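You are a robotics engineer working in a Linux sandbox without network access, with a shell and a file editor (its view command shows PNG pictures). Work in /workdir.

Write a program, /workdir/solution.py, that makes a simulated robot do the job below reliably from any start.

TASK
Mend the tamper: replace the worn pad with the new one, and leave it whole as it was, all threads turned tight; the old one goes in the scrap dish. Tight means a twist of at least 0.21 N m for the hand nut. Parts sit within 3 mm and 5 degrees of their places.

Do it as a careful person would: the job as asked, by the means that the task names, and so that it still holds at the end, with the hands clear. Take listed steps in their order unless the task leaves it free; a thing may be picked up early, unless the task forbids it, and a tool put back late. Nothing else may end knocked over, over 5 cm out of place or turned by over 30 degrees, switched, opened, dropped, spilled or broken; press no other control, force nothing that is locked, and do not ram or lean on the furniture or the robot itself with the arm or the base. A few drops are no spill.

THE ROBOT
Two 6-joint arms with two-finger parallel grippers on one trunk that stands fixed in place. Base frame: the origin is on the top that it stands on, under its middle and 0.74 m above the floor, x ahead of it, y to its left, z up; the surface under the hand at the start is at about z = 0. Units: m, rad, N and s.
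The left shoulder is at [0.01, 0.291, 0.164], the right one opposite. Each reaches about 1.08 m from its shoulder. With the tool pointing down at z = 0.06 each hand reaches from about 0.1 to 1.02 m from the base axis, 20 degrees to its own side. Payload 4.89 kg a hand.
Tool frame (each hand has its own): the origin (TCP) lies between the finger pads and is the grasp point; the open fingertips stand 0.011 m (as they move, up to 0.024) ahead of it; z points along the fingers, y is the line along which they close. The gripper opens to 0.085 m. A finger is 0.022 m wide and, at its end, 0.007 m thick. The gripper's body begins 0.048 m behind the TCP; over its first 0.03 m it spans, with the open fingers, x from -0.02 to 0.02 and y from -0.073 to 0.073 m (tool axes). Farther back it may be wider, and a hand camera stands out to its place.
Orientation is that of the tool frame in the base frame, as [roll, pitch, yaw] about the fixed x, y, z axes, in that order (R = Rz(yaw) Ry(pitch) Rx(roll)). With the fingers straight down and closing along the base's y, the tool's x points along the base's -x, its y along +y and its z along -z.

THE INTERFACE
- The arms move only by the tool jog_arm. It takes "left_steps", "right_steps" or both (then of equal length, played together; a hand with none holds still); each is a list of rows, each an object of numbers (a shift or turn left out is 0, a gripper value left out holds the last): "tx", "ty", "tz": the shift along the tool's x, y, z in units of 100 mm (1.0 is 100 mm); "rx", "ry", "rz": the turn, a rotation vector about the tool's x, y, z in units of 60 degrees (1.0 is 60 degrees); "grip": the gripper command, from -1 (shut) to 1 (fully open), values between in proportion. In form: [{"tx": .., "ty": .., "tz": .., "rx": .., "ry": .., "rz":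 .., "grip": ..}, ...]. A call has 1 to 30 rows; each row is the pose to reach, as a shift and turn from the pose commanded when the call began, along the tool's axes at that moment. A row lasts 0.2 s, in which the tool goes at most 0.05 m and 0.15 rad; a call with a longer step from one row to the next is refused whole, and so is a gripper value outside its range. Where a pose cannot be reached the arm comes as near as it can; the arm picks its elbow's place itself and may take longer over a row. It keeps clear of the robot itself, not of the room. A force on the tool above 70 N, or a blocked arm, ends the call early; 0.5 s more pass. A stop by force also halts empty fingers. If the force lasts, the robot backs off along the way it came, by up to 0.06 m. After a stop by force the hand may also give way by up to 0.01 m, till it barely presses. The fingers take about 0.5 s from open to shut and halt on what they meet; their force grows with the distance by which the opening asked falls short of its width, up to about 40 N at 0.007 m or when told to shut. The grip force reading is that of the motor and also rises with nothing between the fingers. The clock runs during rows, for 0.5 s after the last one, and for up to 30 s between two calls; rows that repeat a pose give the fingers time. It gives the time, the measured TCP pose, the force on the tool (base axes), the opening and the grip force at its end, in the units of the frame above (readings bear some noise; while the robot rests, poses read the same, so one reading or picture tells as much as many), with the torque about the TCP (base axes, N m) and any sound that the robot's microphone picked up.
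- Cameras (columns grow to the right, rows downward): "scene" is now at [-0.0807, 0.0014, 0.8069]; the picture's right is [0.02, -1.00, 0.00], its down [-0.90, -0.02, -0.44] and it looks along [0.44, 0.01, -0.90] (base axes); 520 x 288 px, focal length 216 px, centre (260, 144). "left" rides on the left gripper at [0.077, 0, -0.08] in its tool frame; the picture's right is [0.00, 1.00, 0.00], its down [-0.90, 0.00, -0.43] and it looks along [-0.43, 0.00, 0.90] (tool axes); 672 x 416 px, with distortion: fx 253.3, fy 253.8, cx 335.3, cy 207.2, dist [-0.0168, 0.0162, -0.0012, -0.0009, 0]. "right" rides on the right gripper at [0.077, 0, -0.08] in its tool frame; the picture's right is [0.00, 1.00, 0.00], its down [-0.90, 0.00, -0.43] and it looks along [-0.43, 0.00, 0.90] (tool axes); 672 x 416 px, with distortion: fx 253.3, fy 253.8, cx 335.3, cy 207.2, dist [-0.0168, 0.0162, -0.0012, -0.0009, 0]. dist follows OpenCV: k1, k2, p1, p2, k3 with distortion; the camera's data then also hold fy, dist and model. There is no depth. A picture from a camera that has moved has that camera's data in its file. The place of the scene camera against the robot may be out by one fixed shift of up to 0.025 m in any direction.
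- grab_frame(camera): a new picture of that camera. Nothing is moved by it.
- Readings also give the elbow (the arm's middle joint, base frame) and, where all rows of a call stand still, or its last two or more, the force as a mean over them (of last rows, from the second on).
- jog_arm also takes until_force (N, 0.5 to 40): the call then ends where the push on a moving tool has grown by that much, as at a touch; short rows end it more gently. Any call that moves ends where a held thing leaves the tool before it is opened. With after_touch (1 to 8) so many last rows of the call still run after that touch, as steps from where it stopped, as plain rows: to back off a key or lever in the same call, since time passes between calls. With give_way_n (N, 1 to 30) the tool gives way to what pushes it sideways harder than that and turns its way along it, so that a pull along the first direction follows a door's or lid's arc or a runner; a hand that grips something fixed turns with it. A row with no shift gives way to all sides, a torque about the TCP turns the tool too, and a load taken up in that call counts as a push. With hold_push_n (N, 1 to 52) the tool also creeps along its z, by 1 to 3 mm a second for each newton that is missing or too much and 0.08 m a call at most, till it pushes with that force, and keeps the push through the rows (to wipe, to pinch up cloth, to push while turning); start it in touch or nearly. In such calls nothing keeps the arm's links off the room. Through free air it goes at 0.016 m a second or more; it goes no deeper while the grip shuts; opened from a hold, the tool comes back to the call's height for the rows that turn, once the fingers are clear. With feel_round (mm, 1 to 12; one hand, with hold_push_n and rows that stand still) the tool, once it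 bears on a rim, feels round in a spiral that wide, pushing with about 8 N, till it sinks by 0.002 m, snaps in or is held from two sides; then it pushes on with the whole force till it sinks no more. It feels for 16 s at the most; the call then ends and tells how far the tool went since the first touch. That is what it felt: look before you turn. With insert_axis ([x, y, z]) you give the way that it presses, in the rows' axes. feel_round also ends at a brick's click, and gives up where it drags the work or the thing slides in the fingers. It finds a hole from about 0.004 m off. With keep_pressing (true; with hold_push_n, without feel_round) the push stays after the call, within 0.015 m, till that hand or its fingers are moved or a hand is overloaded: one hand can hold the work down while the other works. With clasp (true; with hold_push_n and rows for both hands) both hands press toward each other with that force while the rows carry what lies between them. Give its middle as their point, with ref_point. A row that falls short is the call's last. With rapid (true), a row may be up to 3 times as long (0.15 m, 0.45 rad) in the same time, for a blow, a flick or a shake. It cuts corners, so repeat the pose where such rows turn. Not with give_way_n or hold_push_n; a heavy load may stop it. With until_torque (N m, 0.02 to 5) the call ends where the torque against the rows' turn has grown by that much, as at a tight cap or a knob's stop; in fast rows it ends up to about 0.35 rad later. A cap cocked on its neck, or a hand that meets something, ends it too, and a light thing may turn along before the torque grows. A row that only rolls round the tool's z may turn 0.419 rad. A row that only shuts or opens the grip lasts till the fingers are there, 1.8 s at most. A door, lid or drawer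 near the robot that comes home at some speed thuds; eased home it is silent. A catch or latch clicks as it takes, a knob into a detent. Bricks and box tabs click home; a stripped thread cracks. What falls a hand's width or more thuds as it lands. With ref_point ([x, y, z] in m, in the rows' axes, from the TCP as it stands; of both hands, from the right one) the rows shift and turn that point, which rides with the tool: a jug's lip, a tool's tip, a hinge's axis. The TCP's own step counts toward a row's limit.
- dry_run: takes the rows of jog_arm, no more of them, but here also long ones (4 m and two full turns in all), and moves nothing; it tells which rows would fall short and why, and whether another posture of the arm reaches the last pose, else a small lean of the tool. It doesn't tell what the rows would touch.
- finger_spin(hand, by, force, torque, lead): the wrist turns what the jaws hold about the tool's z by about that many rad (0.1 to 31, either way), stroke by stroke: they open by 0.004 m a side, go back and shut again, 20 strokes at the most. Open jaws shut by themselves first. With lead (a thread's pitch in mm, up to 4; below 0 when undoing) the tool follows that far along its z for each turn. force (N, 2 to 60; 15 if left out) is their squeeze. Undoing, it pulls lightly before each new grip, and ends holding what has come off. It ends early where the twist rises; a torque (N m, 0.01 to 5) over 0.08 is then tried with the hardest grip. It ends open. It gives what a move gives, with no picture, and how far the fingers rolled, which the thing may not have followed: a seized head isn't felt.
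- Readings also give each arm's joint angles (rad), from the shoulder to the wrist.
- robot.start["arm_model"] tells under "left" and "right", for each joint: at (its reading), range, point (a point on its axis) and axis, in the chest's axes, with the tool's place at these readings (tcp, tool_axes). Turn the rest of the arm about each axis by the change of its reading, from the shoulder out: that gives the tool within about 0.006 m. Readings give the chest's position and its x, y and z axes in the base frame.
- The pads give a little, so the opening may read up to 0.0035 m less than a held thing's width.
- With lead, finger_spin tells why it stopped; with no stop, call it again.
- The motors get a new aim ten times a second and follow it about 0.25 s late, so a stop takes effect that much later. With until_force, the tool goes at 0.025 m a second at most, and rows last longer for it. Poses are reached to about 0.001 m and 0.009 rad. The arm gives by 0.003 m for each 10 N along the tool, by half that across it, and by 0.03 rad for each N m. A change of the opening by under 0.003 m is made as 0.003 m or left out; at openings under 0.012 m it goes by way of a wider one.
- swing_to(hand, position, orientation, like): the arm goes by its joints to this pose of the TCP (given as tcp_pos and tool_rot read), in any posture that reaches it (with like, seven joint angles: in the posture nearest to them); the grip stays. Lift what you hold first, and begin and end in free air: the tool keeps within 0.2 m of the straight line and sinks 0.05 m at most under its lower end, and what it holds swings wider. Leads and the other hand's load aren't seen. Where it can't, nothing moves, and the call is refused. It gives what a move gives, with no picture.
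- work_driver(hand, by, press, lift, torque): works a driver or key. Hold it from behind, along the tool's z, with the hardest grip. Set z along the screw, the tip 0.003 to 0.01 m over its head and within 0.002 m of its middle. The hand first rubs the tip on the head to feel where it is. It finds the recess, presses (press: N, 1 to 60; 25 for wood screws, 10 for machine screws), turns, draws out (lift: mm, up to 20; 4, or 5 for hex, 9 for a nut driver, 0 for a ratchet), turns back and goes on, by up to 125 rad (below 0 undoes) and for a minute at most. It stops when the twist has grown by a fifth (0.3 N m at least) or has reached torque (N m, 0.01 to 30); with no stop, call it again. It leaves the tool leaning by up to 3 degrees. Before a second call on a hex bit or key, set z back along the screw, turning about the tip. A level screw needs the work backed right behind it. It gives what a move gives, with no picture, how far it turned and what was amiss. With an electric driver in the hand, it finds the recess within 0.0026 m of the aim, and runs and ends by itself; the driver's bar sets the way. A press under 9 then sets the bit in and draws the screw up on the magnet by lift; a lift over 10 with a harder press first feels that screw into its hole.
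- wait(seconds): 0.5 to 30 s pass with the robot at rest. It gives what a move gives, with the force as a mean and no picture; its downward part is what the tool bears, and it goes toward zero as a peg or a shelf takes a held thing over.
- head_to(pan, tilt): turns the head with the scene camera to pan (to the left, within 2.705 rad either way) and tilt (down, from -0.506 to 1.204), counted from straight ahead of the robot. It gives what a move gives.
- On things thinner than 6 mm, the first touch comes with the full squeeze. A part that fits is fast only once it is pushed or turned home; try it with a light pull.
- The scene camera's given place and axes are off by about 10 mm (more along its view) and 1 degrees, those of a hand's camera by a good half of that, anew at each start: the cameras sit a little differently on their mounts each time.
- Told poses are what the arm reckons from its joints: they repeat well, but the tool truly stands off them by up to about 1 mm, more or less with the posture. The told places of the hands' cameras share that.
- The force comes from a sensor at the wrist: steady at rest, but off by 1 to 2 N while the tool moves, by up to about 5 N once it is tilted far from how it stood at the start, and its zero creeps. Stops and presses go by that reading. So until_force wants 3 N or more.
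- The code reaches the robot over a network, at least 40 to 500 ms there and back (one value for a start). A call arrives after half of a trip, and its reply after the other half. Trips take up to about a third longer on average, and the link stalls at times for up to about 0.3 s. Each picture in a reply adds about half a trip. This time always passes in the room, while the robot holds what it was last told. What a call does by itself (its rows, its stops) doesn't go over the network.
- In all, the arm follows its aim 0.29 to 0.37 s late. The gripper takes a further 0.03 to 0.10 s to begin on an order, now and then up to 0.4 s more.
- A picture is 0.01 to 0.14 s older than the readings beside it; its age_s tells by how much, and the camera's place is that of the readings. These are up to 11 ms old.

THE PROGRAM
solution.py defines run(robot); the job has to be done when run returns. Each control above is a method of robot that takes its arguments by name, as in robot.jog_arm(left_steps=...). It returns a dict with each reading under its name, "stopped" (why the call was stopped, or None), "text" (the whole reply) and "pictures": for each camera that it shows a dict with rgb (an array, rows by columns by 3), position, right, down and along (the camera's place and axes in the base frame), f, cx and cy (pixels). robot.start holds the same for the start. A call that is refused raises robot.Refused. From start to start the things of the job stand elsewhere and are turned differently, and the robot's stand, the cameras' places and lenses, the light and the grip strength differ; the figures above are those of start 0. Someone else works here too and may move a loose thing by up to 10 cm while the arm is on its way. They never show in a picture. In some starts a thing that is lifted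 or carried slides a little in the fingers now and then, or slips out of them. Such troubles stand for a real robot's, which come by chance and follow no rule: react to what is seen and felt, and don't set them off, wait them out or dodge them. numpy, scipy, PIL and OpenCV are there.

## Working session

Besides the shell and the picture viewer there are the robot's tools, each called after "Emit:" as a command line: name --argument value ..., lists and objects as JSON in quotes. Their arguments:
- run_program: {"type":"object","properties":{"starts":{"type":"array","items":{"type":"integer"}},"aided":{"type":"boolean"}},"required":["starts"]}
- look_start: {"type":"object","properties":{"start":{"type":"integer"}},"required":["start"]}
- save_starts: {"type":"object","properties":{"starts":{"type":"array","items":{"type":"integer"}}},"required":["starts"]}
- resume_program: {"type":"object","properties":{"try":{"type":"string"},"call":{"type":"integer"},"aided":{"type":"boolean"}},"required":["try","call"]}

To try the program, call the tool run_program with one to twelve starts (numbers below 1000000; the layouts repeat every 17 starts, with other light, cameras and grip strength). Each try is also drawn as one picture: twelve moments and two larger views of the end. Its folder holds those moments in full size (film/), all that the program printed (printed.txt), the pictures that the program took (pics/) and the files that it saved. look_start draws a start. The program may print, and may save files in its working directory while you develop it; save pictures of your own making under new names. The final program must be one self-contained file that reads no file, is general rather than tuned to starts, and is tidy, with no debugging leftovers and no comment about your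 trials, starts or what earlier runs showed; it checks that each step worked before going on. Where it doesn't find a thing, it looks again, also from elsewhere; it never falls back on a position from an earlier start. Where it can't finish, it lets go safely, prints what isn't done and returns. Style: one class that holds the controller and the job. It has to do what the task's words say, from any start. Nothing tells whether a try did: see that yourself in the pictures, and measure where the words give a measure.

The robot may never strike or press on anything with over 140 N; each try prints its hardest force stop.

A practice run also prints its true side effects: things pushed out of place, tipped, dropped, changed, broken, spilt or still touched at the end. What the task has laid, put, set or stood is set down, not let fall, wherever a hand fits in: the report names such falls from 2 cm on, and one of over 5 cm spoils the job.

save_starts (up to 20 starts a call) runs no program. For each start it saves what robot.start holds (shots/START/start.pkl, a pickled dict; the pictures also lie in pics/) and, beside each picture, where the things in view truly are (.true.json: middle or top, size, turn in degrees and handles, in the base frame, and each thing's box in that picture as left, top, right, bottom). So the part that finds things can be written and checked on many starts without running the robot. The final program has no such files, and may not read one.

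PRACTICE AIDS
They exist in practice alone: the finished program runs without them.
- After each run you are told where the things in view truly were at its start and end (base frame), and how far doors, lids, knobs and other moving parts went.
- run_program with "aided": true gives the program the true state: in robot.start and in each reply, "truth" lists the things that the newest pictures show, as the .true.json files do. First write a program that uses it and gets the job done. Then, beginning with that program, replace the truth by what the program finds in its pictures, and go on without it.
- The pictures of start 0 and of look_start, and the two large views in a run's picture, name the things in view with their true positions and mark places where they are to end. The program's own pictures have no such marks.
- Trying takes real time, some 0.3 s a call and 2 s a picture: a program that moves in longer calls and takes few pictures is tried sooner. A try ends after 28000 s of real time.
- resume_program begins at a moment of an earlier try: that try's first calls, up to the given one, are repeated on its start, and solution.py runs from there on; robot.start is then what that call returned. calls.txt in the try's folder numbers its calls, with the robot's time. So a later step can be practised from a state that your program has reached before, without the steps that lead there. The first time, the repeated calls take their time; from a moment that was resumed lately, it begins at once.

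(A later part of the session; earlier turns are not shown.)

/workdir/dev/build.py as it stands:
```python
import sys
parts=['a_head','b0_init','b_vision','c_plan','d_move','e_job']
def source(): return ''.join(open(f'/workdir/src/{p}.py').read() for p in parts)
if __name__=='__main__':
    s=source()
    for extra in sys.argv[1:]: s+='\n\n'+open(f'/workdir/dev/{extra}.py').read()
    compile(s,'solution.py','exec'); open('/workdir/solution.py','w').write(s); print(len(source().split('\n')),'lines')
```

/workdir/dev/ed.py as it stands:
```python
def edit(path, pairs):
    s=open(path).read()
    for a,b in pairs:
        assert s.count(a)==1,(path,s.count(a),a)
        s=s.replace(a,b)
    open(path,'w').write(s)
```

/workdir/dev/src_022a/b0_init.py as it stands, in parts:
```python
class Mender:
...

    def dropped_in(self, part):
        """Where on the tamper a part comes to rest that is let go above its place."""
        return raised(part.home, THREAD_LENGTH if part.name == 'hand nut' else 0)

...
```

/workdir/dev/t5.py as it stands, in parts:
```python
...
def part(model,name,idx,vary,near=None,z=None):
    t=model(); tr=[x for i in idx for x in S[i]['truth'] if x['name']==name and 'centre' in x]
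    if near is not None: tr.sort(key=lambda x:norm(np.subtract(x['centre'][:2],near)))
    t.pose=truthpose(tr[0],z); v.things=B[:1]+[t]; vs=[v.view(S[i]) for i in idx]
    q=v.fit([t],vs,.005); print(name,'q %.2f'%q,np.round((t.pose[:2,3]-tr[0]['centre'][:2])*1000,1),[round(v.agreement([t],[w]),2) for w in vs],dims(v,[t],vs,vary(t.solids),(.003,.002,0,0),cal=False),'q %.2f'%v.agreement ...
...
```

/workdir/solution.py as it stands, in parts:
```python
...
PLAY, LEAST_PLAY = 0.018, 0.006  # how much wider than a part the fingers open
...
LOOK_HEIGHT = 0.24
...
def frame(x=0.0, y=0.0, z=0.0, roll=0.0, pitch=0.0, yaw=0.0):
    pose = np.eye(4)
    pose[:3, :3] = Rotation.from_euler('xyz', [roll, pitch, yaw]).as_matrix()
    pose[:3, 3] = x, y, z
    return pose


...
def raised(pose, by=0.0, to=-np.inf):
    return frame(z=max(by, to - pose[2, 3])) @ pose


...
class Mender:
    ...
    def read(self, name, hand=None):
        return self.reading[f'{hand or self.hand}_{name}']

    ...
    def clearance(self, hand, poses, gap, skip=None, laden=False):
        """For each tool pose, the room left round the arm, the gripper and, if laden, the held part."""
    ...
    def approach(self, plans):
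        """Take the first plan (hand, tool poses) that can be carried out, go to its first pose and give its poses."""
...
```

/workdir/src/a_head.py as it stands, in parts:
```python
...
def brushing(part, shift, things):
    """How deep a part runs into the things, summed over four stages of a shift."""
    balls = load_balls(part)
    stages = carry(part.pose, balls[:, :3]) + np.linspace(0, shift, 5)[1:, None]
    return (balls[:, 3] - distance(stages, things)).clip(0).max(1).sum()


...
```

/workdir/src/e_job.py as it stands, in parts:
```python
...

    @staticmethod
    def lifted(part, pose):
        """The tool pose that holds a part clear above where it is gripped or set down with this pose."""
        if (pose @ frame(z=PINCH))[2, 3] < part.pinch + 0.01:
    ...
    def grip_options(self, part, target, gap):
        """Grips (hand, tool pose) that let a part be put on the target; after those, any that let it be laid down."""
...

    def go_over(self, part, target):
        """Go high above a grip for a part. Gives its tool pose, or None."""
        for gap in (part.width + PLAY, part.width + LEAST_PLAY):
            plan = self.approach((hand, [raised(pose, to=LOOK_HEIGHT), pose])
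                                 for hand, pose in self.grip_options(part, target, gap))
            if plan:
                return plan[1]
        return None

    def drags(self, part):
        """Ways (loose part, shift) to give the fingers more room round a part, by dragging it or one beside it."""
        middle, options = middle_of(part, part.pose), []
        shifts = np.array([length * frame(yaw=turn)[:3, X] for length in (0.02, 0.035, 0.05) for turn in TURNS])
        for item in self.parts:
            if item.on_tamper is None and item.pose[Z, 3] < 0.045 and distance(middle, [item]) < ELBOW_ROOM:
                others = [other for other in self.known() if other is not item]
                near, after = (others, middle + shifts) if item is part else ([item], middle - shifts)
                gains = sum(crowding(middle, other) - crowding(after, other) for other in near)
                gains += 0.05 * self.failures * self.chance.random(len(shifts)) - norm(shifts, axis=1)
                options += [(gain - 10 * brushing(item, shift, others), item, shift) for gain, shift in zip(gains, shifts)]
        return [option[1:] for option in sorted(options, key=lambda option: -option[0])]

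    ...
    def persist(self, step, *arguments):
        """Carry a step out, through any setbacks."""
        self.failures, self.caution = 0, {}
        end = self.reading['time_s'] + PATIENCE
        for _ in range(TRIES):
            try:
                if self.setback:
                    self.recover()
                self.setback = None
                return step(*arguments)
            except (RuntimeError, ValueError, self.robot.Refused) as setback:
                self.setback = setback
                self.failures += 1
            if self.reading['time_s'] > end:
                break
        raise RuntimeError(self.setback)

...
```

```bash
cd /workdir && grep -v "in_reach\|approach(<gen\|\.\. ->" /tmp/mock_12_5_0.log | cut -c1-170 | head -90
```

```text
 449.9 bring(guide bar, None)
 449.9  reach_for(guide bar, None)
 454.3   set_gap(0.048) -> None right <0.4020 0.1140 0.2400 h-73.0 t0.0> F [0, 0, 0.0] T 0 g 0.048
 454.3   refine(tamper, [view]) -> 0.9355 <0.4020 0.1140 0.0000 h-73.0 t0.0>
 456.1   move(<0.4020 0.1140 0.1615 h-73.0 t0.0>) -> False right <0.4020 0.1140 0.1610 h-73.0 t0.0> F [0, 0, 0.0] T 0 g 0.048
 456.1   refine(tamper, [view view], 0.002) -> 0.9649 <0.4020 0.1140 0.0000 h-73.0 t0.0>
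 457.7   settle(<0.4020 0.1140 0.1615 h-73.0 t0.0>) -> None right <0.4020 0.1140 0.1610 h-73.0 t0.0> F [0, 0, 0.0] T 0 g 0.048
 460.5   rise(-0.0835, 0.01, until_force=8) -> False right <0.4020 0.1140 0.0770 h-73.0 t0.0> F [0, 0, 0.0] T 0 g 0.048
 462.0  set_gap(0) -> None right <0.4020 0.1140 0.0770 h-73.0 t0.0> F [0, 0, 0.0] T 0 g 0.03
 462.0  lift(guide bar)
 464.8   rise(0.0845, 0.01, until_force=15) -> False right <0.4020 0.1140 0.1610 h-73.0 t0.0> F [0, 0, 0.0] T 0 g 0.03
 464.8  lay_down(None)
 464.8   carry_to(None)
 469.1 recover()
 470.6  set_gap(0.04) -> None right <0.2840 -0.1920 0.0850 h-73.0 t0.0> F [0, 0, 0.0] T 0 g 0.04
 473.4  rise(0.085, 0.01, until_force=30) -> False right <0.2840 -0.1920 0.1700 h-73.0 t0.0> F [0, 0, 0.0] T 0 g 0.04
 473.4 bring(guide bar, None)
 473.4  reach_for(guide bar, None)
 476.6   set_gap(0.048) -> None right <0.2840 -0.1920 0.2400 h-73.0 t0.0> F [0, 0, 0.0] T 0 g 0.048
 476.6   refine(guide bar, [view]) -> 0 <0.2840 -0.1920 0.0000 h-73.0 t0.0>
 476.6   find(guide bar, [])
 484.8    recognise(guide bar, [view view]) -> True <0.3780 0.0575 0.0192 h-70.8 t23.7>
 492.6    recognise(guide bar, [view view]) -> True <0.3778 0.0574 0.0193 h-70.8 t23.0>
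 492.6   find(guide bar, []) -> None <0.3778 0.0574 0.0193 h-70.8 t23.0>
 492.6   find(guide bar)
 499.6    recognise(guide bar, [view view]) -> True <0.3778 0.0574 0.0193 h-70.8 t23.1>
 505.0    recognise(guide bar, [view view]) -> True <0.3778 0.0574 0.0194 h-70.8 t23.3>
 505.0   find(guide bar) -> None <0.3778 0.0574 0.0194 h-70.8 t23.3>
 505.0   find(guide bar)
 512.6    recognise(guide bar, [view view]) -> True <0.3777 0.0574 0.0193 h-70.8 t22.8>
 520.4    recognise(guide bar, [view view]) -> True <0.3778 0.0574 0.0193 h-70.8 t23.1>
 520.4   find(guide bar) -> None <0.3778 0.0574 0.0193 h-70.8 t23.1>
 524.6   set_gap(0) -> None right <0.3760 0.0570 0.2400 h60.0 t0.0> F [0, 0, 0.0] T 0 g 0.0
 526.6   move(<0.3755 0.0566 0.0753 h60.0 t0.0>) -> False right <0.3760 0.0570 0.0750 h60.0 t0.0> F [0, 0, 0.0] T 0 g 0.0
 529.4   rise(-0.03217, 0.002, until_force=5) -> True right <0.3760 0.0570 0.0560 h60.0 t0.0> F [0, 0, 0.0] T 0 g 0.0
 530.2   move(<0.3327 0.0820 0.0560 h60.0 t0.0>, 0.004, hold_push_n=12) -> False right <0.3330 0.0820 0.0560 h60.0 t0.0> F [0, 0, 0.0] T 0 g 0.0
 531.6   rise(0.06) -> False right <0.3330 0.0820 0.1160 h60.0 t0.0> F [0, 0, 0.0] T 0 g 0.0
 531.6   find(guide bar)
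 538.2    recognise(guide bar, [view view]) -> True <0.3348 0.0824 -0.0000 h-70.8 t0.0>
 538.2   find(guide bar) -> None <0.3348 0.0824 -0.0000 h-70.8 t0.0>
 538.2   find(spacer)
 540.9     park()
 552.0    recognise(spacer, [view view]) -> True <0.2766 0.2050 0.0210 h21.7 t84.7>
 560.6    recognise(spacer, [view view]) -> False <0.2766 0.2050 0.0210 h21.7 t84.7>
 563.5    recognise(spacer, [view view]) -> True <0.2853 0.2230 0.0278 h-70.2 t88.0>
 569.1    recognise(spacer, [view view]) -> True <0.2819 0.2281 0.0245 h-71.1 t84.2>
 569.1   find(spacer) -> None <0.2819 0.2281 0.0245 h-71.1 t84.2>
 576.5   set_gap(0.048) -> None left <0.3320 0.0910 0.2400 h109.0 t46.0> F [0, 0, 0.0] T 0 g 0.048
 576.5   refine(guide bar, [view]) -> 0.9113 <0.3347 0.0824 0.0000 h-70.8 t0.0>
 578.7   move(<0.3317 0.0910 0.0862 h109.2 t45.8>) -> False left <0.3320 0.0910 0.0860 h109.0 t46.0> F [0, 0, 0.0] T 0 g 0.048
 578.7   refine(guide bar, [view view], 0.002) -> 0.9596 <0.3348 0.0824 0.0000 h-70.8 t0.0>
 580.6   set_gap(0.036) -> None left <0.3320 0.0910 0.0860 h109.0 t46.0> F [0, 0, 0.0] T 0 g 0.036
 581.8   settle(<0.3318 0.0910 0.0862 h109.2 t45.8>) -> None left <0.3320 0.0910 0.0860 h109.0 t46.0> F [0, 0, 0.0] T 0 g 0.036
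 584.0   rise(-0.05979, 0.01, until_force=8) -> False left <0.3320 0.0910 0.0260 h109.0 t46.0> F [0, 0, 0.0] T 0 g 0.036
 585.5  set_gap(0) -> None left <0.3320 0.0910 0.0260 h109.0 t46.0> F [0, 0, 0.0] T 0 g 0.03
 585.5  lift(guide bar)
 586.5   rise(0.06, 0.01, until_force=15) -> True left <0.3320 0.0910 0.0350 h109.0 t46.0> F [0, 0, 0.0] T 0 g 0.03
 586.5   !! lift(guide bar) RuntimeError('the guide bar sticks')
 586.5 recover()
 588.0  set_gap(0.04) -> None left <0.3320 0.0910 0.0350 h109.0 t46.0> F [0, 0, 0.0] T 0 g 0.04
 591.8  rise(0.135, 0.01, until_force=30) -> False left <0.3320 0.0910 0.1700 h109.0 t46.0> F [0, 0, 0.0] T 0 g 0.04
 591.8 bring(guide bar, None)
 591.8  reach_for(guide bar, None)
 591.8   find(guide bar)
 591.8     park()
 605.4    recognise(guide bar, [view view]) -> True <0.3349 0.0824 0.0000 h-70.8 t0.0>
 605.4   find(guide bar) -> None <0.3349 0.0824 0.0000 h-70.8 t0.0>
 605.4   find(guide bar)
 611.6    recognise(guide bar, [view view]) -> True <0.3349 0.0824 0.0000 h-70.8 t0.0>
 611.6   find(guide bar) -> None <0.3349 0.0824 0.0000 h-70.8 t0.0>
 616.6   set_gap(0) -> None right <0.3320 -0.1200 0.2400 h-180.0 t0.0> F [0, 0, 0.0] T 0 g 0.0
 618.6   move(<0.3320 -0.1200 0.0530 h-180.0 t0.0>) -> False right <0.3320 -0.1200 0.0530 h-180.0 t0.0> F [0, 0, 0.0] T 0 g 0.0
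 621.2   rise(-0.02105, 0.002, until_force=5) -> True right <0.3320 -0.1200 0.0360 h-180.0 t0.0> F [0, 0, 0.0] T 0 g 0.0
 622.0   move(<0.3120 -0.1200 0.0360 h-180.0 t0.0>, 0.004, hold_push_n=12) -> False right <0.3120 -0.1200 0.0360 h-180.0 t0.0> F [0, 0, 0.0] T 0 g 0.0
 623.4   rise(0.06) -> False right <0.3120 -0.1200 0.0960 h-180.0 t0.0> F [0, 0, 0.0] T 0 g 0.0
 623.4   find(top bar)
 630.8    recognise(top bar, [view view]) -> True <0.3120 -0.1200 0.0000 h-73.0 t0.0>
 630.8   find(top bar) -> None <0.3120 -0.1200 0.0000 h-73.0 t0.0>
 630.8   find(guide bar)
```

```bash
cd /workdir && python3 dev/build.py && awk 'length>120 {print FILENAME":"FNR": "length": "$0}' src/*.py; python3 -m pyflakes solution.py 2>/dev/null | head; python3 - <<'E'
import ast,re
s=open('/workdir/solution.py').read(); t=ast.parse(s)
names=[n.name for n in ast.walk(t) if isinstance(n,(ast.FunctionDef,ast.ClassDef))]
for n in t.body:
    if isinstance(n,ast.Assign): names+=[x.id for tg in n.targets for x in ast.walk(tg) if isinstance(x,ast.Name)]
    if isinstance(n,(ast.Import,ast.ImportFrom)): names+=[a.asname or a.name for a in n.names]
print([n for n in names if len(re.findall(r'\b%s\b'%n,s))<2])
attrs={x.attr for x in ast.walk(t) if isinstance(x,ast.Attribute) and isinstance(x.value,ast.Name) and x.value.id=='self'}
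print([a for a in attrs if len(re.findall(r'\b%s\b'%a,s))<2])
# unused locals / args
for f in ast.walk(t):
    if isinstance(f,ast.FunctionDef):
        st={x.id for x in ast.walk(f) if isinstance(x,ast.Name) and isinstance(x.ctx,ast.Store)}|{a.arg for a in f.args.args}
        ld={x.id for x in ast.walk(f) if isinstance(x,ast.Name) and isinstance(x.ctx,ast.Load)}
        if st-ld-{'_'}: print(f.name,st-ld-{'_'})
E
```

```text
1479 lines
src/b0_init.py:45: 121:         return [item for item in (self.body, self.tamper, self.dish, self.leaflet, *self.parts) if item.pose is not None]
src/c_plan.py:107: 121:             costs = (costs + 60 * (0.015 - room).clip(0) + 0.08 * np.abs(rolls[1:] - rolls[0]) + 0.04 * np.abs(rolls[1:])
src/e_job.py:61: 123:                 options += [(gain - 10 * brushing(item, shift, others), item, shift) for gain, shift in zip(gains, shifts)]
['__init__']
[]
likely_poses {'sheet'}
dropped_in {'self'}
```

```bash
cd /workdir && python3 - <<'E'
exec(open('dev/ed.py').read())
edit('src/b0_init.py',[
("""        return [item for item in (self.body, self.tamper, self.dish, self.leaflet, *self.parts) if item.pose is not None]
""","""        things = [self.body, self.tamper, self.dish, self.leaflet, *self.parts]
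        return [item for item in things if item.pose is not None]
"""),
("""    def dropped_in(self, part):
""","""    @staticmethod
    def dropped_in(part):
"""),
])
edit('src/c_plan.py',[
("""            costs = (costs + 60 * (0.015 - room).clip(0) + 0.08 * np.abs(rolls[1:] - rolls[0]) + 0.04 * np.abs(rolls[1:])
                     + 6 * (far - 0.68).clip(0) + 6 * (0.28 - far).clip(0) + 0.5 * (hand != self.hand))
""","""            costs = costs + 60 * (0.015 - room).clip(0) + 6 * (far - 0.68).clip(0) + 6 * (0.28 - far).clip(0)
            costs += 0.08 * np.abs(rolls[1:] - rolls[0]) + 0.04 * np.abs(rolls[1:]) + 0.5 * (hand != self.hand)
"""),
])
edit('src/e_job.py',[
("""                options += [(gain - 10 * brushing(item, shift, others), item, shift) for gain, shift in zip(gains, shifts)]
""","""                gains -= [10 * brushing(item, shift, others) for shift in shifts]
                options += [(gain, item, shift) for gain, shift in zip(gains, shifts)]
"""),
])
E
python3 dev/build.py && cat dev/trace.py | head -60 && cat dev/build.py
```

```text
1482 lines
def traced(robot, log):
    """A Mender that writes its steps to a log."""
    def short(a):
        if isinstance(a, Record): return getattr(a, 'name', 'view')
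        if isinstance(a, np.ndarray) and a.shape == (4, 4):
            return '<%.4f %.4f %.4f h%.1f t%.1f>' % (*a[:3, 3], np.degrees(heading_of(a)), np.degrees(np.arccos(min(abs(a[2, 2]), 1))))
        if isinstance(a, (float, np.floating)): return '%.4g' % a
        if isinstance(a, (list, tuple)): return '[%d]' % len(a) if len(a) > 2 else '[%s]' % ' '.join(map(short, a))
        return str(a)[:24]
    class Traced(Mender):
        depth = 0
        setbacks = []
        def say(self, *a): print('%6.1f' % self.reading['time_s'], ' ' * self.depth + ' '.join(map(str, a)), file=log, flush=True)
    def wrap(name):
        inner = getattr(Mender, name)
        brief = name in ('refine', 'recognise', 'in_reach', 'holds_fast', 'roll', 'rise', 'set_gap', 'settle', 'move', 'agreement')
        def method(self, *a, **kw):
            head = '%s(%s)' % (name, ', '.join([*map(short, a), *('%s=%s' % (k, short(v)) for k, v in kw.items())]))
            quiet = getattr(self, 'quiet', False)
            if not brief and not quiet: self.say(head)
            self.depth += 1; self.quiet = quiet or brief
            try:
                out = inner(self, *a, **kw)
            except Exception as e:
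                if not hasattr(e, 'seen'):
                    e.seen = True; self.say('!!', head, repr(e)); self.setbacks.append('%.0f %s' % (self.reading['time_s'], str(e)[:70]))
                raise
            finally:
                self.depth -= 1; self.quiet = quiet
            if quiet: return out
            if name in ('refine', 'recognise', 'find'): self.say(head, '->', short(out), short(a[0].pose))
            elif name in ('roll', 'rise', 'set_gap', 'settle', 'move', 'approach', 'holds_fast'):
                self.say(head if brief else '..', '->', short(out), self.hand, short(self.tool()) if self.hand else '', *(('F', self.read('wrist_force'), 'T', self.read('ft_torque')[2], 'g', self.read('finger_gap')) if self.hand else ()))
            elif brief: self.say(head, '->', short(out))
            return out
        setattr(Traced, name, method)
    for name in ('survey calibrate find refine recognise approach in_reach park bring pick reach_for lift carry_to lay_down put_on press_home unscrew screw_on '
                 'holds_fast roll rise set_gap settle move recover withdraw worn_pad check_dish tighten').split():
        if hasattr(Mender, name): wrap(name)
    Traced.setbacks = []
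    return Traced(robot)
import sys
parts=['a_head','b0_init','b_vision','c_plan','d_move','e_job']
def source(): return ''.join(open(f'/workdir/src/{p}.py').read() for p in parts)
if __name__=='__main__':
    s=source()
    for extra in sys.argv[1:]: s+='\n\n'+open(f'/workdir/dev/{extra}.py').read()
    compile(s,'solution.py','exec'); open('/workdir/solution.py','w').write(s); print(len(source().split('\n')),'lines')
```

```bash
cd /workdir && python3 - <<'E'
exec(open('dev/ed.py').read())
edit('src/e_job.py',[
("""                self.setback = setback
                self.failures += 1
""","""                print(f'Setback at {self.reading["time_s"]:.0f} s: {setback}')
                self.setback = setback
                self.failures += 1
"""),
])
E
python3 dev/build.py && awk 'length>120' solution.py; (python3 dev/mock.py 4,8 41 > /tmp/m0.txt 2>&1 & python3 dev/mock.py 11,15 42 p > /tmp/m1.txt 2>&1; wait; cat /tmp/m0.txt /tmp/m1.txt | cut -c1-220)
```

```text
1483 lines
Still running in the background as job /tmp/bash_jobs.1000/d9b8816f3535 (pid 12498).
```

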